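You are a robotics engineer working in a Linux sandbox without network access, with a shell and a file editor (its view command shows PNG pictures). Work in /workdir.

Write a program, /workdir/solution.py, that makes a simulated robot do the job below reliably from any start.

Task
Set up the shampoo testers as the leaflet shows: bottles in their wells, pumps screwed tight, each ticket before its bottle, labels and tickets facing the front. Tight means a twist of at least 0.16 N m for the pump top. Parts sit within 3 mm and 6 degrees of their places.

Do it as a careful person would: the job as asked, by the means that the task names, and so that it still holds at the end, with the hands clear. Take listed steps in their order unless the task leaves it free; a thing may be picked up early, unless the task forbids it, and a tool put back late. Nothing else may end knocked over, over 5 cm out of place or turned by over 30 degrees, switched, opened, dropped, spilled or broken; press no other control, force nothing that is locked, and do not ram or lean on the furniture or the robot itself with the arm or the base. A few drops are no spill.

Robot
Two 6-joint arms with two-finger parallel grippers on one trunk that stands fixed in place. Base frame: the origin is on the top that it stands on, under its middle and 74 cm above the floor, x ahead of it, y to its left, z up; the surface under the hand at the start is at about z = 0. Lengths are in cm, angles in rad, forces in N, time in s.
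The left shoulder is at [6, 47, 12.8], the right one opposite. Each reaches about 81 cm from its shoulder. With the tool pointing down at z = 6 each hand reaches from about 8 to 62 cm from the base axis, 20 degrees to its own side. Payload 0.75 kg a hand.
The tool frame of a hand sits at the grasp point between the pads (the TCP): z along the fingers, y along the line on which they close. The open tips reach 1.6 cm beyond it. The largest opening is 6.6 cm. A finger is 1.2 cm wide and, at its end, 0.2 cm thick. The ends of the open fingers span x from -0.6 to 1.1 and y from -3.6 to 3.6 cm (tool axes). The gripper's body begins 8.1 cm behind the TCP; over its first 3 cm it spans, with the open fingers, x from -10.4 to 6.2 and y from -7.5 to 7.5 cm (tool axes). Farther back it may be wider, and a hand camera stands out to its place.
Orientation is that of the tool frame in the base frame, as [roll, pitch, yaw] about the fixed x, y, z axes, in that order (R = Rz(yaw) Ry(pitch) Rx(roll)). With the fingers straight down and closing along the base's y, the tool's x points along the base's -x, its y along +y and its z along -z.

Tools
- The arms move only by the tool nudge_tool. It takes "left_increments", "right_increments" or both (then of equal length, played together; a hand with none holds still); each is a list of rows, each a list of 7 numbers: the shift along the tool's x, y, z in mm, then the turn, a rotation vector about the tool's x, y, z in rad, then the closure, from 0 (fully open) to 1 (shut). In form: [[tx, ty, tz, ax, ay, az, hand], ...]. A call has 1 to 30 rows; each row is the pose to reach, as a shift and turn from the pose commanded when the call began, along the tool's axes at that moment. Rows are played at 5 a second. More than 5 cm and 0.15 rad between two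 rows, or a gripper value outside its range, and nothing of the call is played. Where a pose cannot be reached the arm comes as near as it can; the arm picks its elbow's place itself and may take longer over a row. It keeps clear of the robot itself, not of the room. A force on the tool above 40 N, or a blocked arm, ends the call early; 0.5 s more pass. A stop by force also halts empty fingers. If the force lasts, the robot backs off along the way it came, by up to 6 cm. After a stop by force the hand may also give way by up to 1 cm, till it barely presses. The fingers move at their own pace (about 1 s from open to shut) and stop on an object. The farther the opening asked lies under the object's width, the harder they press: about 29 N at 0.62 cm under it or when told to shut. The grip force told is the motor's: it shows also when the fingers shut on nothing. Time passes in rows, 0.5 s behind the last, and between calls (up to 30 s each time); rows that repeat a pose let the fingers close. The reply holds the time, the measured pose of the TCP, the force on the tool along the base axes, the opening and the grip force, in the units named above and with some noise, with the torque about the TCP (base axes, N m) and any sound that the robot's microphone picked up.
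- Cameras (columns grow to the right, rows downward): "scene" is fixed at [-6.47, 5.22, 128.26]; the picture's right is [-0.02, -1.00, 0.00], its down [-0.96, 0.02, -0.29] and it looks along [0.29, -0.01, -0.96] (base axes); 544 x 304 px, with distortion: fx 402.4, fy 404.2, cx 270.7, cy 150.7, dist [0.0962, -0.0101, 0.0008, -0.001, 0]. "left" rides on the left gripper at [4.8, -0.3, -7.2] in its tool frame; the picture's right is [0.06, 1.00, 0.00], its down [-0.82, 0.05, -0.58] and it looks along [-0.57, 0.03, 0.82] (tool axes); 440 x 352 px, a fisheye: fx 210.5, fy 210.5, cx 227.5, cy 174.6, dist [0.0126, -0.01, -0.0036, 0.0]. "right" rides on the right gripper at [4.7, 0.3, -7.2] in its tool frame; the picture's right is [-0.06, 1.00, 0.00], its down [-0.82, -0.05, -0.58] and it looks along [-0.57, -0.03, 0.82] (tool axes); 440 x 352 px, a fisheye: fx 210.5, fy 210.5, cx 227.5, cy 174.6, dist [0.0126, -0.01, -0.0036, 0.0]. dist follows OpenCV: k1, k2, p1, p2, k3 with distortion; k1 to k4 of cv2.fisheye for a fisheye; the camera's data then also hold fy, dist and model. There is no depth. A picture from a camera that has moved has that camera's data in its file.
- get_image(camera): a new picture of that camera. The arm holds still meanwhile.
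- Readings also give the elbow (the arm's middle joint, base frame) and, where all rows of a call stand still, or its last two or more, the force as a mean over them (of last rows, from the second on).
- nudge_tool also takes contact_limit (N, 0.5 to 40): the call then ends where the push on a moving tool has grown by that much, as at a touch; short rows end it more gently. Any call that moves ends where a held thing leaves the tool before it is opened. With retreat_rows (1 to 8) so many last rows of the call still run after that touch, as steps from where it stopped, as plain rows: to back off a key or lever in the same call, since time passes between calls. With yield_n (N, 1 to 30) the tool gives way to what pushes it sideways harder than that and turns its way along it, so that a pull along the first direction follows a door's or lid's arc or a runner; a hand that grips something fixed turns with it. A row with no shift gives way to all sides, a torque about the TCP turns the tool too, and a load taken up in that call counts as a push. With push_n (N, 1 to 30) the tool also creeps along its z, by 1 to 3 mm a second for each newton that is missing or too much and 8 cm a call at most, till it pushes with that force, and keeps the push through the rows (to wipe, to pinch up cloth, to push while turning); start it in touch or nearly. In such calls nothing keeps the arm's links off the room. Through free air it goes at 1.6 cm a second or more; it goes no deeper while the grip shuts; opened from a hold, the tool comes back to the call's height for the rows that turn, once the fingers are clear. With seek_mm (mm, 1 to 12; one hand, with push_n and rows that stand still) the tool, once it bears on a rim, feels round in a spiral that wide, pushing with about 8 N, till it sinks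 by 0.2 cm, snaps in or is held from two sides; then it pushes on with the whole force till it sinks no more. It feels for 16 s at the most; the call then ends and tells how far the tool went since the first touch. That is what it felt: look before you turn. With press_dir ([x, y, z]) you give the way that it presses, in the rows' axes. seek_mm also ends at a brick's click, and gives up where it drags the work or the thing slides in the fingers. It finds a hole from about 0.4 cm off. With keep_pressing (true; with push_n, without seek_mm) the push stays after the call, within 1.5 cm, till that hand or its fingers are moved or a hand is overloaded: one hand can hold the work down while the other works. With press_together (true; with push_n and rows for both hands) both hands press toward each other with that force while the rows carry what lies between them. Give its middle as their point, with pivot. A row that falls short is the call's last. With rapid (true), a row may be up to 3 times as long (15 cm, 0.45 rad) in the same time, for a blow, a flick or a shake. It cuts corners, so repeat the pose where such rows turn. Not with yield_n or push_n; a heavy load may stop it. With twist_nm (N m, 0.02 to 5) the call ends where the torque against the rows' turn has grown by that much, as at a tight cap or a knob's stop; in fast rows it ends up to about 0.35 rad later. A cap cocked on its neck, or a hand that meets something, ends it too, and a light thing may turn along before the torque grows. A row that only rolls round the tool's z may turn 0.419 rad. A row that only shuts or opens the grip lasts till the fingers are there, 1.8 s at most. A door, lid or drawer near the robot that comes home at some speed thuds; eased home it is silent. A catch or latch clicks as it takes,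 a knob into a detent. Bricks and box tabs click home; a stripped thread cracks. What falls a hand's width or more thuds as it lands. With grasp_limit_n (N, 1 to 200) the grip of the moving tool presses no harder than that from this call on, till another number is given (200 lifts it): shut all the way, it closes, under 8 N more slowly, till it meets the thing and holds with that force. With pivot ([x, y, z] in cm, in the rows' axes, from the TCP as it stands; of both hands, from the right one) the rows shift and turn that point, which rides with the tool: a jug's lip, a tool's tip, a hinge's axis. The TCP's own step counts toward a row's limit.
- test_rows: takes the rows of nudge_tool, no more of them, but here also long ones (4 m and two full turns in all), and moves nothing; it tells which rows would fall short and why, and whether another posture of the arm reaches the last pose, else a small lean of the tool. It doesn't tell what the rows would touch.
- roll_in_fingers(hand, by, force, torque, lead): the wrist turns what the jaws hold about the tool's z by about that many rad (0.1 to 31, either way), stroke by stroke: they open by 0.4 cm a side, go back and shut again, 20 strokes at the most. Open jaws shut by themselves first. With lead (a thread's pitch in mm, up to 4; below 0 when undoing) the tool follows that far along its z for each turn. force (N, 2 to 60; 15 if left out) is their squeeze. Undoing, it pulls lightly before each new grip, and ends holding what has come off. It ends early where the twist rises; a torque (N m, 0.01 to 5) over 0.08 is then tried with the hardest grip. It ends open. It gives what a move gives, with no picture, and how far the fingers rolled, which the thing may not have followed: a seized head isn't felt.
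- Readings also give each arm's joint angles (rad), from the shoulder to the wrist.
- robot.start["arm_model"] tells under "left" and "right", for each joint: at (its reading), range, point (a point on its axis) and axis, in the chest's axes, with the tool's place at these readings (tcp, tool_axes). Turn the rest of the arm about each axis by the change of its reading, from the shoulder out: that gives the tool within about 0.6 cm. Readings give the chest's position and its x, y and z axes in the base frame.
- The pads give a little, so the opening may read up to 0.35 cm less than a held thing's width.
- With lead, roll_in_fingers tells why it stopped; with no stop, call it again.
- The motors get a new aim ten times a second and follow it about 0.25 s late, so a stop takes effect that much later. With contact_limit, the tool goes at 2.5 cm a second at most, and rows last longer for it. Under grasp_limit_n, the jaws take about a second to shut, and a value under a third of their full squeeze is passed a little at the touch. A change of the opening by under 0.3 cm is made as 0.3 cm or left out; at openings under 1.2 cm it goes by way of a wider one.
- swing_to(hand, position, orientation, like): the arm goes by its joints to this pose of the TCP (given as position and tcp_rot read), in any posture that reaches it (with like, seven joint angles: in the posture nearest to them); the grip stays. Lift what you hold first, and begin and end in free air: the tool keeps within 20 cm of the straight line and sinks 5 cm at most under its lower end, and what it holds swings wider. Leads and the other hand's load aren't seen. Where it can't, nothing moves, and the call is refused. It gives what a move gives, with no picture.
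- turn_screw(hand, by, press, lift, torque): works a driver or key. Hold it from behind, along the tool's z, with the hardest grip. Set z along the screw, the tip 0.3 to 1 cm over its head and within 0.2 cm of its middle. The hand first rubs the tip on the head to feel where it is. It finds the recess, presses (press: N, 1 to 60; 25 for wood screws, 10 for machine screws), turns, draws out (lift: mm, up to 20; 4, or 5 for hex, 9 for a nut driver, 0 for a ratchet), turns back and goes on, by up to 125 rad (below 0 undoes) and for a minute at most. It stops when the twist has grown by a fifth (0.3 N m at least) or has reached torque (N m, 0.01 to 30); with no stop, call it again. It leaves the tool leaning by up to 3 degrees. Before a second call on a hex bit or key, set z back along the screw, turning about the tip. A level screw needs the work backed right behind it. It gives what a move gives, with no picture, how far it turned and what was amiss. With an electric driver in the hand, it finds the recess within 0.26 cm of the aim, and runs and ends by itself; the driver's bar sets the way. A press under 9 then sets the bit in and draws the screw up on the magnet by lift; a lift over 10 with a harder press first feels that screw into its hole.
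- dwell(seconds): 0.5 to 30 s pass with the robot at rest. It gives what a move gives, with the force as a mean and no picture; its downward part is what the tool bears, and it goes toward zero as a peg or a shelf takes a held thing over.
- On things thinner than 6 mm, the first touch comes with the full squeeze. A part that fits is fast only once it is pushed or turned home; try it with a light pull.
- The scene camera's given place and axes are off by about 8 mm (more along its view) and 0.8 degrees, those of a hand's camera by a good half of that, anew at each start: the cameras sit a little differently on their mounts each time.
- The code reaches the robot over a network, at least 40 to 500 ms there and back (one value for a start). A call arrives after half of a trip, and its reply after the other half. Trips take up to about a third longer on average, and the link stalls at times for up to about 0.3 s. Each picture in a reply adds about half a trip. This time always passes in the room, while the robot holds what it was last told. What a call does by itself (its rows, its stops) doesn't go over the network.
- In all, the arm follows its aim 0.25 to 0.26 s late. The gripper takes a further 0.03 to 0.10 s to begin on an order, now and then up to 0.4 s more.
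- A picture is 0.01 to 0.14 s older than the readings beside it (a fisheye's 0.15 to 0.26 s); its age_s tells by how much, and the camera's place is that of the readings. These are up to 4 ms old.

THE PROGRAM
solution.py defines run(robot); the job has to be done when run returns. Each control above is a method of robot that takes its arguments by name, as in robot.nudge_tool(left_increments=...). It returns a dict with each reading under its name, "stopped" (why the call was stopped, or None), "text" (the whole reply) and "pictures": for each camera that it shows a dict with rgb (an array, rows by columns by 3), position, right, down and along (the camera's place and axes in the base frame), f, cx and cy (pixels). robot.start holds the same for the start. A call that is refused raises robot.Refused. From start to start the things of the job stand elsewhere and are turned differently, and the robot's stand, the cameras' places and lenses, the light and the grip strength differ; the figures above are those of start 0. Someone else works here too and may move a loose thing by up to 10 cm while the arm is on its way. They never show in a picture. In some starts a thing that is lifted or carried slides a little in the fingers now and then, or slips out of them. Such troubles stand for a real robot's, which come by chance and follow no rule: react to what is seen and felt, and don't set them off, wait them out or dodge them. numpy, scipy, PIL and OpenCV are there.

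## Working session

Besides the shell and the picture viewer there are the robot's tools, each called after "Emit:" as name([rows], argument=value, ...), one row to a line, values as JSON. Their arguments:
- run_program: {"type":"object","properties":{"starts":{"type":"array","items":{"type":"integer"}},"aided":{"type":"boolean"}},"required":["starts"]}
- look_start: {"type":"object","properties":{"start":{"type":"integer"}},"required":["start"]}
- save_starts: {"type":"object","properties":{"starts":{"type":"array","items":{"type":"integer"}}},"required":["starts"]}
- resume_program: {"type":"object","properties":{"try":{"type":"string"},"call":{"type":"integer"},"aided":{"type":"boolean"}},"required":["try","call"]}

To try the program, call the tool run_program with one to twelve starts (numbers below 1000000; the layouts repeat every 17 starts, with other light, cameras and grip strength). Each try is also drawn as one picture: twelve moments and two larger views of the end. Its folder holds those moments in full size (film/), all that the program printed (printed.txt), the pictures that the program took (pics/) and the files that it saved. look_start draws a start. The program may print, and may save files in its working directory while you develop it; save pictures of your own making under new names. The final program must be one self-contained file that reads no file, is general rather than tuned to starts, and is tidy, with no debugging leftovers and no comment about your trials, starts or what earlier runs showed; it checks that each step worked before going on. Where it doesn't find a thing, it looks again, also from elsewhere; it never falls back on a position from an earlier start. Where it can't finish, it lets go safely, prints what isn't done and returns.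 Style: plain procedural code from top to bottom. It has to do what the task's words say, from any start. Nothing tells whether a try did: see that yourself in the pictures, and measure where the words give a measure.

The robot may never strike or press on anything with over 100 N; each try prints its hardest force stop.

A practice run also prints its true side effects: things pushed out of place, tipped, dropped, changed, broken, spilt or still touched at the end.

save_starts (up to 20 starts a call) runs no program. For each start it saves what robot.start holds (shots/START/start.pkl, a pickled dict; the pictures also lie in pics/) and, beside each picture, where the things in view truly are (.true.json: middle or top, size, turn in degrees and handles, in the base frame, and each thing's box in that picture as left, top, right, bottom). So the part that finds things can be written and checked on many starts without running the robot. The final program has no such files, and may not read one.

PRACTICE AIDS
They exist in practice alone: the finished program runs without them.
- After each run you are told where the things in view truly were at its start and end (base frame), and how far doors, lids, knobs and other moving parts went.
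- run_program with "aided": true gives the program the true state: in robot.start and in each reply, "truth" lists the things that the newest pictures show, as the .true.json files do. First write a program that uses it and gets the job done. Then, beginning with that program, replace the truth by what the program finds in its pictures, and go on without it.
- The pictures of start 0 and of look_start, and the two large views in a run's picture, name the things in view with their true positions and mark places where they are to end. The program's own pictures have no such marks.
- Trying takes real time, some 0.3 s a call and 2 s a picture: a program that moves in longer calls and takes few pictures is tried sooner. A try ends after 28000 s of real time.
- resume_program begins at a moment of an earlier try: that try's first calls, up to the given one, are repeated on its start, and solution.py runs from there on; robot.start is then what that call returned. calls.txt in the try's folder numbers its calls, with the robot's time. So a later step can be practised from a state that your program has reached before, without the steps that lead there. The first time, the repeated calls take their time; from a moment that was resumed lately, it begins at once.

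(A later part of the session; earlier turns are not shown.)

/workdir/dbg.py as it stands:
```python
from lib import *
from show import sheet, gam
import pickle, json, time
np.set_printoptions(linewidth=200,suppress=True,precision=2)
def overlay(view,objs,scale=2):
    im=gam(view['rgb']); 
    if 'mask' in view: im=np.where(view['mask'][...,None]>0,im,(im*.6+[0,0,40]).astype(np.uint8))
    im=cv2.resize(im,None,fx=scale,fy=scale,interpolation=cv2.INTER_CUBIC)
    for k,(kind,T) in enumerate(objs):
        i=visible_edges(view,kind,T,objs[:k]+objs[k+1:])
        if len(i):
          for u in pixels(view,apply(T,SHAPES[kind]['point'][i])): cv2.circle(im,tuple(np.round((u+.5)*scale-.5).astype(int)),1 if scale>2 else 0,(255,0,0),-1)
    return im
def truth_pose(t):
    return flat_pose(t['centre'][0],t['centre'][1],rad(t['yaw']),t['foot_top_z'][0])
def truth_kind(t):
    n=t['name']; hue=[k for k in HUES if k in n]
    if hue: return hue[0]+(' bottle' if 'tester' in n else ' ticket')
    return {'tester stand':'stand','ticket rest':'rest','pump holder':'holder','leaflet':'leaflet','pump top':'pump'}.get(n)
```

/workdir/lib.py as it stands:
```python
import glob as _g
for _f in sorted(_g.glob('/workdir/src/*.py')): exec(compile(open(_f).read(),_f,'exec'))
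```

```bash
cd /workdir && wc -l src/*.py harness.py && cat solution.py
```

```text
    92 src/a_geo.py
   146 src/b_shapes.py
    82 src/c_arm.py
   158 src/d_belief.py
   265 src/e_match.py
   180 src/f_room.py
   170 src/g_move.py
   191 src/h_plan.py
   146 src/i_find.py
   193 src/j_things.py
   223 src/k_look.py
   204 src/l_handle.py
   146 src/m_screw.py
    80 src/z_run.py
   152 harness.py
  2428 total
import sys; sys.path.insert(0,'/workdir')
import harness, lib
def run(robot):
    harness.main(robot, lib.run)
```

```bash
cd /workdir && cat src/z_run.py src/m_screw.py
```

```text
# ---------------------------------------------------------------- the job

def free_pumps(robot, columns):
    """While the wells are empty, pumps that lie awkwardly are laid in the open."""
    for pump, x in zip(PUMPS, columns.values()):
        for _ in range(3):
            goals = turned(shift(x, WELL_Y, WELL_FLOOR + SEATED), 15)
            plan = locate(robot, pump) and plan_move(pump, 'stand', goals)
            if not plan or plan['final']:
                break
            move(robot, pump, plan)


def fit_pump(robot, bottle):
    """Puts a pump on the bottle, unless it has one. Returns that pump, or None."""
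    def rank(pump):
        parent = nodes.get(pump, {}).get('parent')
        return (parent != bottle) + (parent not in (None, bottle))

    for pump in sorted(PUMPS, key=rank):
        if put_in_place(robot, pump, bottle, turned(shift(z=SEATED), 15)):
            return pump
    return None


def do_steps(robot, columns):
    """Works through the leaflet's steps. Returns the first that could not be done, or None."""
    for hue, x in columns.items():
        if not put_in_place(robot, hue + ' bottle', 'stand', [shift(x, WELL_Y, WELL_FLOOR)]):
            return f'putting the {hue} bottle into its well'
    for hue in columns:
        pump = fit_pump(robot, hue + ' bottle')
        if not pump:
            return f'putting a pump on the {hue} bottle'
        if not tighten(robot, pump):
            return f'screwing the pump of the {hue} bottle tight'
    for hue, x in columns.items():
        if not put_in_place(robot, hue + ' ticket', 'stand', [shift(x, SLOT_Y, SLOT_FLOOR)]):
            return f'putting the {hue} ticket into its slot'
    return None


def inspect(robot):
    """Looks at the bottles and tickets once more; one that does not show counts as lost."""
    for name in filter(is_known, COLOURED):
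        views = []
        loosen(name, spread(.05, 1))
        if not any(look_closely(robot, name, views) for _ in range(3)):
            lose(name)


def set_up_testers(robot):
    """Does the job, checks it and mends what is amiss. Returns what is left undone, or None."""
    for side in MIRROR:
        get_in_step(robot, side)
        park(robot, side)
    order = explore(robot)
    if not order:
        return 'finding the stand and reading the leaflet'
    columns = {hue: (k - 1) * WELL_PITCH for k, hue in enumerate(order)}
    free_pumps(robot, columns)
    undone = do_steps(robot, columns)
    for _ in range(2):
        inspect(robot)
        undone = do_steps(robot, columns)
        if not undone:
            break
    return undone


def run(robot):
    begin_belief(robot.start)
    begin_hands(robot.start)
    belief['clutter'] = unseen_room(12)
    undone = set_up_testers(robot)
    for side in MIRROR:
        park(robot, side)
    print(f'Not done: {undone}, and all later steps.' if undone else 'The testers are set up.')


# ---------------------------------------------------------------- screwing the pumps on
# The fingers take the collar from above, with the nozzle between them. Turns count clockwise.

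SEATED, THREAD = 9.8, 4 * np.pi
COLLAR_GRIP, OVER_NOZZLE, SCREW_OPENING = 2.1, 3.8, 4.8
ROLL_RANGE, LONGEST_ROLL, BENT_ELBOW = 2.65, 3.3, .56
BINDING, TIGHT = .13, .22


def over_pump(side, pump, height, roll):
    """The tool on the pump's axis with this roll of the wrist; it leans if it has to."""
    point = place(pump)[:3, 3] + [0, 0, COLLAR_GRIP + height]
    axis = unit(np.cross([0, 0, 1], SHOULDER[side] - point))
    for lean in rad(np.arange(0, 18, .25)):
        q = joints_for(side, pose(turn(lean * axis) @ DOWN, point))
        if q[2] > BENT_ELBOW:
            break
    q[5] = MIRROR[side] * roll
    return forward(side, q) @ nodes[side]['T']


def roll_of(side):
    return MIRROR[side] * true_joints(side)[5]


def grip_roll(side, pump):
    """The roll that has the nozzle between the fingers and leaves the most room to turn."""
    x, y = (inv(over_pump(side, pump, 0, 0)) @ place(pump))[:2, 1]
    return max((np.arctan2(y, x) + ROLL_RANGE + .15) % np.pi - .15, 0) - ROLL_RANGE


def turn_pump(pump, angle):
    turn_node(pump, -angle, 'pump')
    bottle = nodes[pump]['parent']
    belief['screwed'][bottle] = belief['screwed'].get(bottle, 0) + angle


def see_nozzle(robot, side, pump):
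    """From straight above, the nozzle shows white on the dark stand. Tells whether it did."""
    poses = sorted(viewpoints(side, apply(place(pump), [0, 0, 3]), 18, 6),
                   key=lambda T: norm(inverse(side, T) - true_joints(side)))
    if not any(travel(robot, side, T) for T in poses[:4]):
        return False
    nodes[pump]['kind'] = 'pump axis'
    view = look(robot, side, [nodes[pump]['parent'], pump], .45)
    angles = rad(np.arange(-180, 180, 3))
    nozzle = apply(front_face(0), patch_of((-.25, .25), 3.1, (1.9, 2.6)))
    rays = np.array([apply(place(pump) @ pose(rz(-a)), nozzle) for a in angles])
    white = sample(view['image'].min(2), pixels(view, rays)).mean(1)
    best = angles[white.argmax()]
    elsewhere = white[abs(wrap(angles - best)) > .5].max()
    belief['nz'] = (white.max(), elsewhere, np.degrees(best))
    seen = len(view['found']) == 2 and white.max() > 1.3 * elsewhere
    turn_pump(pump, best * seen)
    return seen


def grip_collar(robot, side, pump):
    """Tells whether the fingers have come down round the pump and hold its collar."""
    roll = grip_roll(side, pump)
    if not travel(robot, side, over_pump(side, pump, OVER_NOZZLE, roll)):
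        return False
    look(robot, side, [nodes[pump]['parent'], pump], .45)
    if all(reach(robot, side, over_pump(side, pump, height, roll), tolerance)
           for height, tolerance in ((OVER_NOZZLE - .6, .4), (0, .18))):
        reply = set_opening(robot, side, 0, grasp_limit_n=200)
        if abs(reply[side + '_opening'] - 2 * COLLAR_RADIUS) < .35:
            return True
    leave_collar(robot, side, pump)
    return False


def leave_collar(robot, side, pump):
    relax(robot, side)
    set_opening(robot, side, SCREW_OPENING)
    loosen(pump, spread((.05, .05, .2), 1))
    loosen(nodes[pump]['parent'], spread((.1, .1, FIXED), (.5, .5, 3)))
    slide(robot, side, over_pump(side, pump, OVER_NOZZLE, roll_of(side)))


def roll_hand(robot, side, angle, speed, twist):
    """Turns the hand about its own axis, bearing down a little. Tells whether the twist rose."""
    T = forward(side, true_joints(side))
    path = [inverse(side, shift(z=-.1 * a) @ T @ pose(rz(a))) for a in np.linspace(0, angle, 12)]
    return bool(play(robot, side, path, speed, driven=0, twist_nm=twist)['stopped'])


def centre_pump(robot, side, pump):
    """A gripped pump that stands cocked on the neck is brought over its middle and down."""
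    bottle = nodes[pump]['parent']
    miss = apply(place(bottle), [0, 0, SEATED]) - place(pump)[:3, 3]
    if norm(miss[:2]) > .3 and miss[2] < -.3:
        slide(robot, side, shift(*miss[:2], .1) @ place(side), .5)
        slide(robot, side, shift(z=miss[2] - .3) @ place(side), .5)
        feel_in(robot, side)
        T = flat_pose(0, 0, yaw_of(nodes[pump]['T']), SEATED + .15)
        add_node(pump, T, SEAT_PLAY['pump'], bottle, 'pump')


def screw(robot, side, pump):
    """One stroke: briskly till the thread binds, then slowly. Tells whether it ended tight."""
    start = roll_of(side)
    tight = (roll_hand(robot, side, min(ROLL_RANGE - .2 - start, LONGEST_ROLL), 4.2, BINDING)
             and roll_hand(robot, side, np.clip(ROLL_RANGE - roll_of(side), 0, 1.2), 1.5, TIGHT)
             and belief['screwed'][nodes[pump]['parent']] + roll_of(side) - start > THREAD - 1.5)
    if tight:
        roll_hand(robot, side, min(ROLL_RANGE + .1 - roll_of(side), .25), .8, 1.5 * TIGHT)
    turn_pump(pump, roll_of(side) - start)
    return tight


def square_up(robot, side, pump):
    """Screwing turns the bottle in its well; it is turned back by the pump, which takes no force."""
    bottle = nodes[pump]['parent']
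    for _ in range(3):
        loosen(bottle, spread((.05, .05, FIXED), (.5, .5, 3)))
        look(robot, side, [bottle], .45)
        askew = yaw_of(nodes[bottle]['T'])
        if abs(askew) < rad(1.2):
            break
        roll_hand(robot, side, np.clip(askew, -.12, .12), .8, BINDING)
        turn_node(bottle, -np.clip(askew, -.12, .12), bottle)


def tighten(robot, pump):
    """Screws a seated pump tight and leaves its bottle square. Tells whether both are so."""
    side = min(MIRROR, key=lambda s: norm(SHOULDER[s] - place(pump)[:3, 3]))
    bottle, misses = nodes[pump]['parent'], 0
    set_opening(robot, side, SCREW_OPENING)
    for _ in range(14):
        if not see_nozzle(robot, side, pump):
            misses += 1
            if misses == 3:
                break
        elif bottle in belief['tight'] and abs(yaw_of(nodes[bottle]['T'])) < rad(3):
            return True
        elif grip_collar(robot, side, pump):
            centre_pump(robot, side, pump)
            if bottle in belief['tight'] or screw(robot, side, pump):
                belief['tight'].add(bottle)
                square_up(robot, side, pump)
            leave_collar(robot, side, pump)
    lose(pump)
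    return False
```

```bash
cd /workdir && cat src/k_look.py src/l_handle.py
```

```text
# ---------------------------------------------------------------- looking about

SURVEY = {'left': [(18, 38), (16, 12), (34, 6), (50, 16), (46, 36), (33, 24)],
          'right': [(14, -26), (16, -4), (36, 4), (50, -4), (50, -27), (32, -20)]}
SURVEY_ROLLS = [-2.2, -.6, 1.2, 2.4, .4, -1.4]
IN_HAND_SLACK = spread((.6, .12, .8), (2.5, 9, 2.5))
FIXTURES = ['stand', 'rest', 'holder', 'leaflet']
COLOURED = [hue + part for part in (' bottle', ' ticket') for hue in HUES]


def unseen_room(height):
    """Boxes that keep the arms above whatever has not been found yet."""
    return [(shift(60), np.array([42., 120, height]), 0), (shift(30), np.array([60., 34, height]), 0),
            (shift(80), np.array([28., 120, 28]), 0)]


def snapshot(robot, camera):
    note(robot.dwell(seconds=.5))
    return make_view(robot.get_image(camera=camera)['pictures'][camera], camera)


def slack_of(name):
    """How far a thing may have moved unnoticed."""
    parent = nodes[name]['parent']
    if parent in MIRROR:
        A = adjoint(inv(nodes[name]['T']))
        return A @ IN_HAND_SLACK @ A.T
    if parent:
        return spread(.2, 5)
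    return loose_on_top(name, 1.2, 12) + (spread(.2, (4, 4, 25)) if 'pump' in name else 0)


def look(robot, side, names, least=.5):
    """Takes a picture, learns from the stand and these things, and tells which of them showed."""
    view = snapshot(robot, side)
    if 'stand' not in names and shown(view, 'stand', place('stand')) > 60:
        track(view, 'stand', .65)
    view['found'] = [name for name in names if track(view, name, least, slack_of(name))['good']]
    return view


def viewpoints(side, target, distance, flattest, count=500):
    """Free poses of the hand from which its camera has the target in view."""
    random, found = belief['random'], []
    room, load, mount = obstacles(side), load_spheres(side), nodes[side + ' camera']['T'][:3, 3]
    for _ in range(count):
        slant = rad(flattest) * np.sqrt(random.uniform())
        R = (rz(random.uniform(-np.pi, np.pi)) @ ry(np.pi - slant)
             @ rz(random.uniform(-np.pi, np.pi)) @ ry(rad(14)))
        T = pose(R, target - R @ (mount + distance * np.array([-.24, 0, .97])))
        q = inverse(side, T)
        if (joint_room(q) > .1 and abs(q[3]) < 1.4
                and clearance(side, q, FULL_OPENING, room, load) > 2.5):
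            found.append(T)
    return found


def survey(robot):
    """Views of the whole top, from high above and with the wrists turned in many ways."""
    views = []
    for side in MIRROR:
        for (x, y), roll in zip(SURVEY[side], SURVEY_ROLLS):
            poses = sorted(viewpoints(side, np.array([x, y, 0]), 34, 40), key=lambda T: (
                abs(inverse(side, T)[[3, 5]] - [0, roll]) @ [.5, 1]))
            if any(travel(robot, side, T, speed=4) for T in poses[:4]):
                views.append(snapshot(robot, side))
        park(robot, side)
    return views + [snapshot(robot, 'scene')]


def look_from_elsewhere(robot, target, earlier, names=(), distance=21):
    """A view of the target from a side that the earlier views have not covered, or None."""
    covered = [unit(view['pose'][:3, 3] - target) for view in earlier
               if norm(view['pose'][:3, 3] - target) < 1.7 * distance
               and sample(view['mask'], pixels(view, target[None]), cv2.INTER_NEAREST)[0]]
    others = [(kind, T) for kind, T in surroundings(names)]
    options = []
    for side in MIRROR:
        far_off = apart(place(side), PARKED[side])[0] < 4
        for T in viewpoints(side, target, distance, 55):
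            eye = (T @ nodes[side + ' camera']['T'])[:3, 3]
            novelty = min([norm(unit(eye - target) - way) for way in covered] + [.8])
            hidden = any(blocked(eye, target[None], *other)[0] for other in others)
            effort = .02 * norm(inverse(side, T) - true_joints(side)) + .15 * far_off
            options.append((effort - novelty + hidden, side, T))
    for _, side, T in sorted(options, key=lambda option: option[0])[:8]:
        if travel(robot, side, T, speed=4):
            return look(robot, side, names)


def views_round(robot, target, count, distance):
    views = []
    for _ in range(count):
        views += filter(None, [look_from_elsewhere(robot, target, views, distance=distance)])
    return views


def views_under_holder(robot):
    return [view for y in (-5, 5) if is_known('holder')
            for view in views_round(robot, apply(place('holder'), [0, y, 2]), 2, 28)]


def look_closely(robot, name, views):
    """Adds a new view of a part to the views. Tells whether the part showed in it."""
    middle = apply(place(name), [0, 0, {'bottle': 6, 'ticket': 3.5, 'pump': 1}[family(name)]])
    view = look_from_elsewhere(robot, middle, views, [name])
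    views += filter(None, [view])
    return bool(view and view['found'])


def study(robot, name, views):
    """Looks at a part from new sides until its front is known. Tells whether it is really there.

    A pump may keep its nozzle hidden."""
    seen, missed, is_pump = 0, 0, 'pump' in name
    while seen < (4 if is_pump else 7) and missed < 3:
        found = look_closely(robot, name, views)
        seen, missed = seen + found, missed + (not found)
        if (seen >= 2 and find_nozzle(views, name)) if is_pump else (seen and find_label(views, name)):
            return True
    if is_pump and seen > missed:
        turn_node(name, pump_roll(place(name)) + np.pi / 2, 'pump axis')
    return is_pump and seen > missed


def find(views, name, area=WORK_AREA):
    """Searches for a thing in the poses that it usually has. Tells whether it is known now."""
    if name == 'stand':
        find_stand(views)
    elif name in FIXTURES:
        find_fixture(views, name, area)
    elif 'bottle' in name:
        find_bottle(views, name.split()[0], area)
    elif 'ticket' in name and is_known('rest'):
        find_ticket(views, name.split()[0])
    elif 'pump' in name:
        find_pumps(views, [name] + [pump for pump in PUMPS if pump not in nodes and pump != name], area)
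    return is_known(name)


def confirm(robot, name, views, finders, area=WORK_AREA):
    """Tries the finders in turn, until the part is seen from close by where one of them has it."""
    for finder in finders:
        if not is_known(name):
            finder(views, name, area)
        if is_known(name) and study(robot, name, views):
            return True
        forget(name)
    return False


def explore(robot):
    """Finds all the things and reads the leaflet. Returns the hues from left to right, or None."""
    views, order = [], None
    for _ in range(3):
        fresh = survey(robot)
        views += fresh
        if is_known('stand'):
            learn_from(fresh, 'stand')
        if is_known('stand') or find(views, 'stand'):
            missing = [name for name in FIXTURES + COLOURED if not (is_known(name) or find(views, name))]
            order = is_known('leaflet') and read_leaflet(views)
            if order and not missing:
                break
    if not order:
        return None
    views += views_under_holder(robot)
    find(views, PUMPS[0])
    map_clutter(views)
    for name in COLOURED + PUMPS:
        confirm(robot, name, views, [find, find])
    return order


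def lose(name):
    """Gives up the belief in a part's pose; only the place round which to search is kept."""
    nodes[name].update(last=place(name)[:3, 3] * [1, 1, 0] + [0, 0, 3], kind=None)


def recheck_fixtures(views):
    """Searches anew for any of the larger things that the views do not show in its place."""
    for name in filter(is_known, FIXTURES[:3]):
        T = place(name)
        fit = match(views, name, T, spread(.15, .5), surroundings([name]))
        if fit['amount'] > 150 and fit['quality'] < (.2 if name == 'holder' else .4):
            forget(name)
            if not find(views, name):
                add_node(name, T, loose_on_top(T, .5, 2), None, name)
            elif name != 'stand' and apart(T, place(name))[1] > np.pi / 2:
                turn_node(name, np.pi, name)


def note_support(name):
    """Notes what a newly found part stands in, if anything."""
    T = place(name)
    supports = [hue + ' bottle' for hue in HUES] if 'pump' in name else ['stand', 'rest']
    for support in filter(is_known, supports):
        if T[2, 2] > .95 and gaps(np.array([[*T[:3, 3], 0]]), room_of(boxes_of([support])))[0] < .5:
            attach(name, support, spread(.05, .5))


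def locate(robot, name):
    """Makes sure that a part's pose is known, searching for it anew if it was lost."""
    if is_known(name):
        return True
    clutter, last = belief['clutter'], nodes.get(name, {}).get('last')
    for attempt in range(3):
        belief['clutter'] = clutter + unseen_room(14.5)[:2]
        if last is None or attempt:
            views, area = survey(robot), WORK_AREA
            learn_from(views, 'stand')
            views += views_under_holder(robot) if 'pump' in name else []
        else:
            views, area = views_round(robot, last, 5, 31), WORK_AREA & area_round(last, 20)
        belief['clutter'] = clutter
        recheck_fixtures(views)
        if views and confirm(robot, name, views, [find_fallen, find], area):
            note_support(name)
            belief['clutter'] = [box for box in clutter if norm((box[0] - place(name))[:2, 3]) > 4]
            return True
    return False


# ---------------------------------------------------------------- picking up and putting down

GRIP_FORCE = 20
INSIDE = {'bottle': 1.7, 'ticket': .9, 'pump': 1.2}
GRIP_PLAY = spread(.15, (2, 4, 2))
SEAT_PLAY = {'bottle': spread((.12, .12, .05), (.7, .7, 2.5)), 'pump': spread((.1, .1, .3), (1.5, 1.5, 4)),
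             'ticket': spread((.12, .05, .05), (2, .7, 1))}


def grasp_pose(name, plan):
    """The pose of the tool for the planned grasp. A pump's roll plays no part in it."""
    T = place(name)
    if 'pump' in name:
        T = T @ pose(rz(yaw_of(inv(T) @ plan['start'])))
    return T @ plan['grasp']['T']


def back_off(robot, side, distance=APPROACH):
    slide(robot, side, place(side) @ shift(z=-distance))


def let_go(robot, side, opening):
    """Opens the fingers and draws the hand back. What it held has to be looked for again."""
    name = load_of(side)
    relax(robot, side)
    set_opening(robot, side, opening)
    if name:
        lose(name)
    back_off(robot, side)


def is_held(plan):
    side, width = plan['side'], plan['grasp']['width']
    return not hands[side]['emptied'] and nodes[side + ' arm']['opening'] > max(width - .9, .06)


def close_in(robot, name, plan):
    """Brings the open fingers round the part by sight. Tells whether they got there."""
    side, planned = plan['side'], grasp_pose(name, plan)
    set_opening(robot, side, plan['grasp']['opening'])
    if not travel(robot, side, planned @ shift(z=-APPROACH)):
        return False
    for back, tolerance, least in ((2.6, .3, .47), (0, .16, .33)):
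        if not look(robot, side, [name], least)['found']:
            lose(name)
        distance, angle = apart(planned, grasp_pose(name, plan))
        if (not is_known(name) or distance > 1 or angle > .2
                or not reach(robot, side, grasp_pose(name, plan) @ shift(z=-back), tolerance)):
            slide(robot, side, planned @ shift(z=-APPROACH))
            return False
    return True


def pick_up(robot, name, plan):
    """Tells whether the part is now in the hand and lifted."""
    side, grasp = plan['side'], plan['grasp']
    if not close_in(robot, name, plan):
        return False
    opening = set_opening(robot, side, 0, grasp_limit_n=GRIP_FORCE)[side + '_opening']
    A = adjoint(inv(relative(name, side)))
    attach(name, side, A @ GRIP_PLAY @ A.T)
    if abs(opening - grasp['width']) < .5 and is_held(plan):
        slide(robot, side, shift(z=LIFT[family(name)]) @ place(side))
        if is_held(plan):
            look(robot, side, [name], .4)
            return True
    let_go(robot, side, grasp['opening'])
    return False


def tool_over(name, plan, height):
    """The pose of the tool that holds the part this high over its next place.

    A pump keeps the planned roll of the hand, and on the top it levels itself."""
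    T = shift(z=height) @ place(plan['support']) @ plan['to']
    if 'pump' in name:
        if not plan['support']:
            return T @ plan['grasp']['T']
        T = T @ pose(rz(yaw_of(plan['grasp']['T'] @ nodes[name]['T'])))
    return T @ inv(nodes[name]['T'])


def height_over(name, plan):
    return (place(name) - place(plan['support']) @ plan['to'])[2, 3]


def line_up(robot, name, plan, height):
    """Corrects the pose of the held part over its place. Tells whether it could do so by sight."""
    side, names = plan['side'], [name] + [plan['support']] * bool(plan['support'])
    unseen = {name} if 'pump' in name else set(names)
    for attempt in range(3):
        if is_held(plan) and (unseen or attempt < 2):
            loosen(name, spread(.05, 1))
            unseen -= set(look(robot, side, names, .4)['found'])
            reach(robot, side, tool_over(name, plan, height + 1.5 * bool(unseen)), .1)
    return is_held(plan) and not unseen


def lower(robot, name, plan, height):
    """Lowers the held part, aiming a little deeper. Tells whether it has come down that far."""
    if is_held(plan):
        slide(robot, plan['side'], tool_over(name, plan, height - .4), .7)
    return is_held(plan) and height_over(name, plan) < height + .45


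def feel_in(robot, side):
    """Lets the held part feel for its hole while pressing lightly downwards."""
    relax(robot, side)
    down = place(side)[:3, :3].T @ [0, 0, -1]
    send(robot, side, [hands[side]['command']] * 3, push_n=6, seek_mm=3, press_dir=down.tolist())
    get_in_step(robot, side)


def insert(robot, name, plan):
    """Brings the held part from above into its well, slot or bottle. Tells whether it is in."""
    side, kind = plan['side'], family(name)
    for attempt in range(3):
        if not line_up(robot, name, plan, ENTRY[kind] - .4):
            break
        if kind != 'pump' or lower(robot, name, plan, 3.4) and line_up(robot, name, plan, 3):
            if not lower(robot, name, plan, INSIDE[kind]) and attempt and is_held(plan):
                feel_in(robot, side)
            if is_held(plan) and height_over(name, plan) < INSIDE[kind] + .45:
                return True
        if is_held(plan):
            slide(robot, side, tool_over(name, plan, ENTRY[kind]), 1)
    return False


def put_down(robot, name, plan):
    """Carries the held part to its next place and lets go. Tells whether that went through."""
    side, kind, support = plan['side'], family(name), plan['support']
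    upright = kind == 'bottle' and place(name)[2, 2] > .9
    if not any(is_held(plan) and travel(robot, side, tool_over(name, plan, height), upright=upright)
               for height in ((ENTRY[kind] + 2, ENTRY[kind]) if support else (LIFT[kind],))):
        return False
    if not (insert(robot, name, plan) if support else
            kind == 'pump' or line_up(robot, name, plan, LIFT[kind] - .4)):
        return False
    lower(robot, name, plan, 0)
    relax(robot, side)
    set_opening(robot, side, plan['grasp']['opening'])
    T = plan['to']
    if kind == 'pump' and support:
        T = flat_pose(0, 0, yaw_of(relative(name, support)), T[2, 3] + .25)
    add_node(name, T, SEAT_PLAY[kind], support, nodes[name]['kind'])
    back_off(robot, side)
    seen = look(robot, side, [name], .45)['found']
    if not seen and not look_closely(robot, name, []):
        lose(name)
    elif nodes[name]['kind'] == 'pump axis' and not study(robot, name, []):
        lose(name)
    return True


def put_aside(robot, name, plan):
    """Puts the held part down wherever the arm can. Tells whether it did."""
    side, support = plan['side'], 'rest' if 'ticket' in name else None
    grasp, room = dict(plan['grasp'], T=inv(nodes[name]['T'])), obstacles(side)
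    places = (X for X in resting_places(name, room) if ease_at(side, name, grasp, X, 3.6, room) > .3)
    return any(put_down(robot, name, dict(plan, grasp=grasp, support=support, to=inv(place(support)) @ X))
               for X in islice(places, 3))


def move(robot, name, plan):
    """One planned move. If the part cannot be put down as planned, it goes back or aside."""
    side, grasp = plan['side'], plan['grasp']
    back = dict(plan, support=nodes[name]['parent'], to=nodes[name]['T'])
    if not pick_up(robot, name, plan):
        belief['failed'].append((side, plan['start'] @ grasp['T']))
    elif not put_down(robot, name, plan):
        if is_held(plan):
            belief['failed'].append((side, place(plan['support']) @ plan['to'] @ grasp['T']))
        if is_held(plan) and (put_down(robot, name, back) or put_aside(robot, name, plan)):
            recheck_fixtures(views_round(robot, place('stand')[:3, 3], 3, 33))
        else:
            let_go(robot, side, grasp['opening'])


def is_in_place(name, support, goal):
    if nodes[name]['parent'] != support:
        return False
    T = nodes[name]['T']
    if 'pump' in name:
        return norm(T[:2, 3]) < .9 and T[2, 3] < goal[2, 3] + 1.3 and T[2, 2] > .97
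    distance, angle = apart(T, goal)
    return distance < .5 and angle < rad(8)


def put_in_place(robot, name, support, goals):
    """Brings a part to one of the goals, given in the frame of its support. Tells whether it did."""
    for _ in range(10):
        if not locate(robot, name):
            return False
        if is_in_place(name, support, goals[0]):
            return True
        on_other_bottle = 'pump' in name and nodes[name]['parent'] not in (None, support)
        plan = not on_other_bottle and plan_move(name, support, goals)
        if not plan:
            return False
        move(robot, name, plan)
    return is_known(name) and is_in_place(name, support, goals[0])
```

```bash
cd /workdir && cat harness.py src/g_move.py
```

```text
"""dev only: tracing, view log, checkpoints round the clean sources"""
import lib, pickle, time, functools, traceback
from lib import *
from dbg import truth_kind
np.set_printoptions(linewidth=200,suppress=True,precision=2)
LOG=[]; SETTLES=[]; S=dict(depth=0,robot=None)
class Counter:
    def __init__(s,robot,n=0): s.r=robot; s.n=n; s.start=robot.start; s.Refused=robot.Refused; s.truth={}; S['robot']=s
    def __getattr__(s,k):
        f=getattr(s.r,k)
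        def g(**kw):
            out=f(**kw); s.n+=1
            if out.get('truth'): s.truth=out['truth']
            if out.get('stopped') and 'torque grew' not in out['stopped']: say('STOP',k,out['stopped'])
            for l in out['text'].split('\n'):
                if 'sound' in l or 'heard' in l or 'seek' in l or 'felt' in l: say('TEXT',l)
            return out
        return g
def say(*a): print(f"{S['robot'].n:4d} {belief.get('reply',{}).get('clock',0):5.0f} "+' '*S['depth'],*a,flush=True)
def brief(x):
    if isinstance(x,str): return x
    if isinstance(x,(bool,np.bool_)) or x is None: return str(x)
    if isinstance(x,(float,np.floating,int)): return f'{x:.2f}'
    if isinstance(x,tuple) and all(isinstance(y,str) for y in x): return str(x)
    if isinstance(x,dict) and 'grasp' in x:
        G=x['grasp']['T']; return f"<{x['side']} tilt{np.degrees(np.arccos(-G[2,2])):.0f} w{x['grasp']['width']:.1f} c{x['cost']:.1f} {'final' if x['final'] else x['to'][:2,3]}>"
    return ''
def trace(name,before=True,args=True):
    f=getattr(lib,name)
    @functools.wraps(f)
    def g(*a,**k):
        text=name+' '+' '.join(filter(None,map(brief,a if args else a[:2])))
        if before: say(text); S['depth']+=1
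        t=time.process_time()
        try: r=f(*a,**k)
        finally:
            if before: S['depth']-=1
        t=time.process_time()-t
        if not before or r is False or r is None and name=='plan_move': say(text if not before else name,'->',brief(r),f'({t:.0f}s)' if t>3 and not before else '')
        return r
    setattr(lib,name,g)
def true_rel(name,to='stand'):
    T={}
    for t in S['robot'].truth or []:
        k=truth_kind(t)
        if k and k!='pump': R=rz(rad(t['yaw'])); T[k]=(pose(R,t['centre']),t['tilt'],t['foot_top_z'])
    if name in T and to in T:
        X=inv(T[to][0])@T[name][0]; return f"true[{X[0,3]:.2f} {X[1,3]:.2f} foot{T[name][2][0]} yaw{np.degrees(yaw_of(X)):.0f} tilt{T[name][1]}]"
    return ''
_track=lib.track
def track_(view,name,*a,**k):
    before=relative(name,nodes[name]['parent']); fit=_track(view,name,*a,**k); d=pose_step(inv(before)@relative(name,nodes[name]['parent']))
    view.setdefault('log',[]).append(f"{name[:8]}:{fit['quality']*100:.0f}/{fit['amount']:.0f}"+('' if fit['good'] else '!')+(f"~{norm(d[:3]):.1f},{np.degrees(norm(d[3:])):.0f}" if norm(d[:3])>.15 or norm(d[3:])>.04 else ''))
    return fit
lib.track=track_
_look=lib.look
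def look_(robot,side,names,*a,**k):
    v=_look(robot,side,names,*a,**k); LOG.append(dict(h=side,pic={k:v[k] for k in('rgb','f','fy','cx','cy','dist','model')},pose=v['pose'],tag=str(robot.n),objs=surroundings(),mask=v['mask']))
    n=names[0] if names else None; extra=''
    if n and is_known(n) and nodes[n]['parent'] not in (None,'rest'):
        to=nodes[n]['parent'] if 'pump' in n and 'bottle' in nodes[n]['parent'] else 'stand'; X=relative(n,to)
        if norm(X[:2,3])<16: extra=f"est[{X[0,3]:.2f} {X[1,3]:.2f} {X[2,3]:.2f} yaw{np.degrees(yaw_of(X)):.0f} tilt{np.degrees(np.arccos(min(X[2,2],1))):.0f}] "+true_rel(n)
    say(f'look#{len(LOG)-1}',*v.get('log',[]),extra); return v
lib.look=look_
_settle=lib.settle
def settle_(robot,side,T,*a,**k):
    n=robot.n; e=_settle(robot,side,T,*a,**k); SETTLES.append((e,robot.n-n,true_joints(side)[2]))
    if e>.25: say(f'settle {e:.2f}',pose_step(inv(T)@place(side))[:3])
    return e
lib.settle=settle_
def st(side,tag=''):
    r=belief['reply']; say(tag,'p',place(side)[:3,3],'F',np.array(r[side+'_force']),'M',np.array(r[side+'_wrist_torque']),'open',r[side+'_opening'],'g',r[side+'_gripper_force'])
def checkpoint(tag,**extra):
    pickle.dump((S['robot'].n,nodes,belief,hands,extra),open(f'cp_{tag}.pkl','wb')); say('checkpoint',tag)
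def restore(robot,path):
    n,a,b,c,extra=pickle.load(open(path,'rb')); nodes.clear(); nodes.update(a); belief.clear(); belief.update(b); hands.clear(); hands.update(c); [h.setdefault('emptied',False) for h in hands.values()]; [belief.setdefault(k,v) for k,v in dict(failed=[],screwed={},tight=set()).items()]; robot.n=n; return extra
MOVES=[]
_send=lib.send
def send_(robot,side,commands,**o):
    import inspect as insp
    e=dict(n=robot.n,side=side,before=nodes[side+' arm']['read'].copy(),last=inverse(side,hands[side]['command']),cmd=[inverse(side,T) for T in commands],way=hands[side]['way'].copy(),bias=hands[side]['bias'].copy(),o=o,who=[f.function for f in insp.stack()[1:5]],load=load_of(side))
    r=_send(robot,side,commands,**o); e.update(after=inverse(side,reading(r,side)),stopped=r['stopped'],F=r[side+'_force'],sag=sag(side,true_joints(side))); MOVES.append(e); return r
lib.send=send_
def save(): A=np.array(SETTLES+[(0,0,0)]); print('settles',len(A),'err pct',np.percentile(A[:,0],[50,75,90,100]),'calls',A[:,1].mean().round(1),{s:(hands[s]['friction']*1000).round() for s in hands}); pickle.dump(LOG,open('log.pkl','wb')); pickle.dump(MOVES,open('moves.pkl','wb'))
for n in ('explore','pick_up','put_down','put_in_place','study','let_go','feel_in','tighten','put_aside','inspect','free_pumps'):
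    if hasattr(lib,n): trace(n)
for n in ('plan_move','lose','find','read_leaflet','recheck_fixtures'): trace(n,False)
_ff=lib.find_fallen
def ff_(views,name,area):
    t=time.process_time(); _ff(views,name,area); say('find_fallen',name,is_known(name),f"{belief['ff']:.2f}",*([place(name)[:3,3],place(name)[:3,2]] if is_known(name) else []),f'({time.process_time()-t:.0f}s)')
lib.find_fallen=ff_
for n in ('insert','locate'): pass
_lower=lib.lower
def lower_(robot,name,plan,h):
    r=_lower(robot,name,plan,h); say(f'lower {h} ->',r,f'{height_over(name,plan):.2f}','Fz',belief['reply'][plan['side']+'_force'][2]); return r
lib.lower=lower_
_roll=lib.roll_hand
def roll_(robot,side,angle,speed,twist):
    q=roll_of(side); r=_roll(robot,side,angle,speed,twist); R=belief['reply']; say(f"roll {angle:.2f}@{twist:.2f} did {roll_of(side)-q:.2f} {r} z{place(side)[2,3]:.2f} Mz{R[side+'_wrist_torque'][2]} open{R[side+'_opening']} g{R[side+'_gripper_force']}"); return r
lib.roll_hand=roll_
_sn=lib.see_nozzle
def sn_(robot,side,pump):
    r=_sn(robot,side,pump); T=nodes[pump]['T']; say('see_nozzle',r,np.array(belief.get('nz')),T[:3,3],f'yaw{np.degrees(yaw_of(T)):.0f} sum{belief["screwed"].get(nodes[pump]["parent"],0):.1f}',true_pump(pump)); return r
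lib.see_nozzle=sn_
def true_pump(name):
    p=place(name)[:3,3]; c=[t for t in S['robot'].truth or [] if truth_kind(t)=='pump' and norm(np.array(t['centre'][:2])-p[:2])<2.5]
    s=[t for t in S['robot'].truth or [] if truth_kind(t)=='stand']
    return f"true[yaw{(c[0]['yaw']-s[0]['yaw']+180)%360-180:.0f} top{c[0]['foot_top_z'][1]} tilt{c[0]['tilt']}]" if c and s else ''
_go=lib.go_to
def go_(robot,side,T,**k):
    r=_go(robot,side,T,**k)
    e=apart(place(side),T)[0]
    if r and e>.6: say(f'go_to off {e:.2f}',pose_step(inv(T)@place(side))[:3])
    if not r: say('go_to failed',side,T[:3,3],'q',joints_for(side,T))
    return r
lib.go_to=go_

def verdict(robot):
    robot.get_image(camera='scene'); T={}; pumps=[]
    for t in robot.truth or []:
        k=truth_kind(t)
        if k=='pump': pumps.append(t)
        elif k: T[k]=t
    if 'stand' not in T: return
    B=inv(flat_pose(*T['stand']['centre'][:2],rad(T['stand']['yaw']))); ok=True; out=[]
    for k,h in enumerate(('fig','olive','almond')):
        for part,goal in ((' bottle',[(k-1)*9.5,1.75,6.1]),(' ticket',[(k-1)*9.5,-4.65,4.2])):
            t=T.get(h+part)
            if not t: ok=False; out.append(h+part+' unseen'); continue
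            d=norm(apply(B,t['centre'])-goal); y=(t['yaw']-T['stand']['yaw']+180)%360-180
            good=d<.33 and abs(y)<5.5 and t['tilt']<5.5; ok&=good; out.append(f"{h[0]}{part[1]} {d:.1f}/{y:.0f}/{t['tilt']}"+'!'*(not good))
        top=[p['foot_top_z'][1] for p in pumps if norm(apply(B,p['centre'])[:2]-[(k-1)*9.5,1.75])<1.3]
        good=bool(top) and 13.2<top[0]<13.46; ok&=good; out.append(f"{h[0]}p {top[0] if top else None}"+'!'*(not good))
    print('VERDICT','OK' if ok else 'FAIL',f"{belief['reply']['clock']:.0f}s {robot.n} calls",' '.join(out))
def main(robot,f,n=0):
    robot=Counter(robot,n)
    try: f(robot)
    except Exception: traceback.print_exc(file=__import__('sys').stdout)
    try: verdict(robot)
    finally: save(); print('\n'*1500)

def auto_checkpoint(name):
    f=getattr(lib,name)
    def g(robot,*a,**k):
        pickle.dump((robot.n,nodes,belief,hands,{}),open(f'cp_{robot.n}.pkl','wb')); return f(robot,*a,**k)
    setattr(lib,name,g)
for n in ('put_in_place','tighten','move'): auto_checkpoint(n)
def resume(path):
    def f(robot):
        restore(robot,path); say('resumed',lib.do_steps(robot,dict(fig=-9.5,olive=0,almond=9.5)))
        for side in MIRROR: park(robot,side)
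    return f


# ---------------------------------------------------------------- moving the arms
# The joints are soft: each command is set off by the expected sag, and by the friction against
# the way in which a joint is driven. Friction and a bias are learnt from where the arm rests.

SAG = np.array([0, 3.2, 2.5, 20, 14, 0]) / 1000
FRICTION = np.array([4, 11, 9, 2.5, 3, 5.5]) / 1000
hands = {}


def begin_hands(start):
    for side in MIRROR:
        hands[side] = dict(command=reading(start, side), closure=0, way=np.zeros(6),
                           bias=np.zeros(6), friction=FRICTION, emptied=False)


def sag(side, q):
    T, axes, points = links(side, q)
    weights = [((points[1] + points[2]) / 2, .8, 2), (.55 * points[2] + .45 * points[3], .75, 4),
               (points[3] + 7 * T[:3, 2], .75, 6)]
    return SAG * sum(mass * .098 * (np.cross(centre - points, [0, 0, -1]) * axes).sum(1)
                     * (np.arange(6) < joints) for centre, mass, joints in weights)


def command_for(side, q):
    hand = hands[side]
    return forward(side, q - nodes[side + ' arm']['offsets'] - sag(side, q)
                   + hand['friction'] * hand['way'] + hand['bias'])


def note(reply):
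    take_readings(reply)
    return reply


def send(robot, side, commands, **options):
    """Plays these commanded poses as rows, with more rows between those that lie far apart."""
    hand, waiting = hands[side], list(commands)
    while waiting:
        back, rows = inv(hand['command']), []
        while waiting and len(rows) < 30:
            distance, angle = apart(hand['command'], waiting[0])
            if distance > 4.8 or angle > .145:
                waiting.insert(0, between(hand['command'], waiting[0], .5))
            else:
                hand['command'] = waiting.pop(0)
                step = pose_step(back @ hand['command'])
                rows.append([*(10 * step[:3]).tolist(), *step[3:].tolist(), hand['closure']])
        reply = note(robot.nudge_tool(**{side + '_increments': rows}, **options))
        if reply['stopped']:
            hand['emptied'] |= 'left the tool' in reply['stopped']
            get_in_step(robot, side)
            break
    return reply


def timed(side, path, speed):
    """Spreads a path over rows, starting and ending gently. The speed is in cm a row."""
    poses = [forward(side, q) for q in path]
    lengths = [max(distance, 32 * angle, 20 * abs(b - a).max(), 1e-6) for a, b, (distance, angle)
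               in zip(path, path[1:], map(apart, poses, poses[1:]))]
    along = np.r_[0, np.cumsum(lengths)]
    count = int(np.ceil(along[-1] / speed)) + (2 if along[-1] > speed / 2 else 0)
    pace = np.minimum(np.minimum(np.arange(count) + 1, count - np.arange(count)), 3) if count > 4 \
        else np.ones(count)
    marks = np.cumsum(pace) / pace.sum() * along[-1]
    return np.array([np.interp(marks, along, column) for column in np.array(path).T]).T


def play(robot, side, path, speed=3, driven=1, **options):
    hand, commands, last = hands[side], [], path[0]
    for q in timed(side, path, speed):
        hand['way'] = driven * np.where(abs(q - last) > 3e-4, np.sign(q - last), hand['way'])
        commands.append(command_for(side, q))
        last = q
    return send(robot, side, commands + commands[-1:] * 2, **options)


def joints_for(side, T):
    return inverse(side, T @ inv(nodes[side]['T']))


def settle(robot, side, T, tolerance=.12, tries=4):
    """Corrects the pose of a hand in free air. Returns how far off it is left.

    Only the joints that matter are driven; the others rest in the middle of their friction."""
    hand = hands[side]
    for attempt in range(tries + 1):
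        now, H = true_joints(side), place(side)
        miss = np.r_[(T - H)[:3, 3], 8 * turn_of(T[:3, :3] @ H[:3, :3].T)]
        if norm(miss) < tolerance or attempt == tries:
            return norm(miss)
        _, axes, points = links(side, now)
        J = np.c_[np.cross(axes, H[:3, 3] - points), 8 * axes].T
        step = np.linalg.solve(J.T @ J + 9 * np.eye(6), J.T @ miss)
        step *= abs(step) * norm(J, axis=0) > .25 * norm(miss)
        hand['way'] = np.sign(step)
        send(robot, side, [command_for(side, now + step)] * 3)
        short = np.clip(now + step - true_joints(side), -.008, .008)
        hand['friction'] = np.clip(hand['friction'] + .35 * short * hand['way'], FRICTION / 2,
                                   2 * FRICTION)
        hand['bias'] = np.clip(hand['bias'] + .35 * short, -.012, .012)


def get_in_step(robot, side):
    """Makes the commanded pose known again; the hand stays where it is."""
    hand = hands[side]
    hand.update(way=np.zeros(6), bias=np.zeros(6))
    for T in (command_for(side, true_joints(side)), reading(belief['reply'], side)):
        hand['command'] = T
        angles = Rotation.from_matrix(T[:3, :3]).as_euler('xyz')
        try:
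            note(robot.swing_to(hand=side, position=T[:3, 3].tolist(), orientation=angles.tolist(),
                                like=list(belief['reply'][side + '_joint angles'])))
            return
        except robot.Refused:
            continue


def relax(robot, side):
    """Takes the strain off a hand that presses on something."""
    play(robot, side, [true_joints(side)] * 2, driven=0)


def set_opening(robot, side, opening, **options):
    hands[side].update(closure=float(np.clip(1 - opening / FULL_OPENING, 0, 1)), emptied=False)
    return send(robot, side, [hands[side]['command']] * 2, **options)


def slide(robot, side, T, speed=1.5):
    """Moves the hand in a straight line, as far as the joints allow."""
    now = true_joints(side)
    path = straight(side, forward(side, now), T @ inv(nodes[side]['T']))[1:]
    allowed = takewhile(lambda q: joint_room(q) > -.13 and abs(q - now).max() < 2, path)
    play(robot, side, [now, now, *allowed], speed)


def reach(robot, side, T, tolerance):
    """Moves the hand a short way and corrects its pose. Tells whether nothing was in the way."""
    slide(robot, side, T, 1)
    if apart(place(side), T)[0] < 1.3 and settle(robot, side, T, tolerance, 5) < .5:
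        return True
    get_in_step(robot, side)
    return False


def go_to(robot, side, T, upright=False, but=(), speed=3):
    """Moves the hand to a pose on a clear path. Tells whether it got there."""
    goal = joints_for(side, T)
    if joint_room(goal) < 0:
        return False
    path = find_path(side, true_joints(side), goal, nodes[side + ' arm']['opening'],
                     obstacles(side, but), load_spheres(side), upright)
    hands[side]['bias'] = np.zeros(6)
    if path is None or play(robot, side, path, speed)['stopped']:
        return False
    if apart(place(side), T)[0] > 1.2:
        get_in_step(robot, side)
    return True


def park(robot, side):
    return (apart(place(side), PARKED[side])[0] < 4
            or go_to(robot, side, PARKED[side], speed=4))


def travel(robot, side, T, **options):
    """Only one arm is out at a time."""
    return park(robot, OTHER[side]) and go_to(robot, side, T, **options)
```

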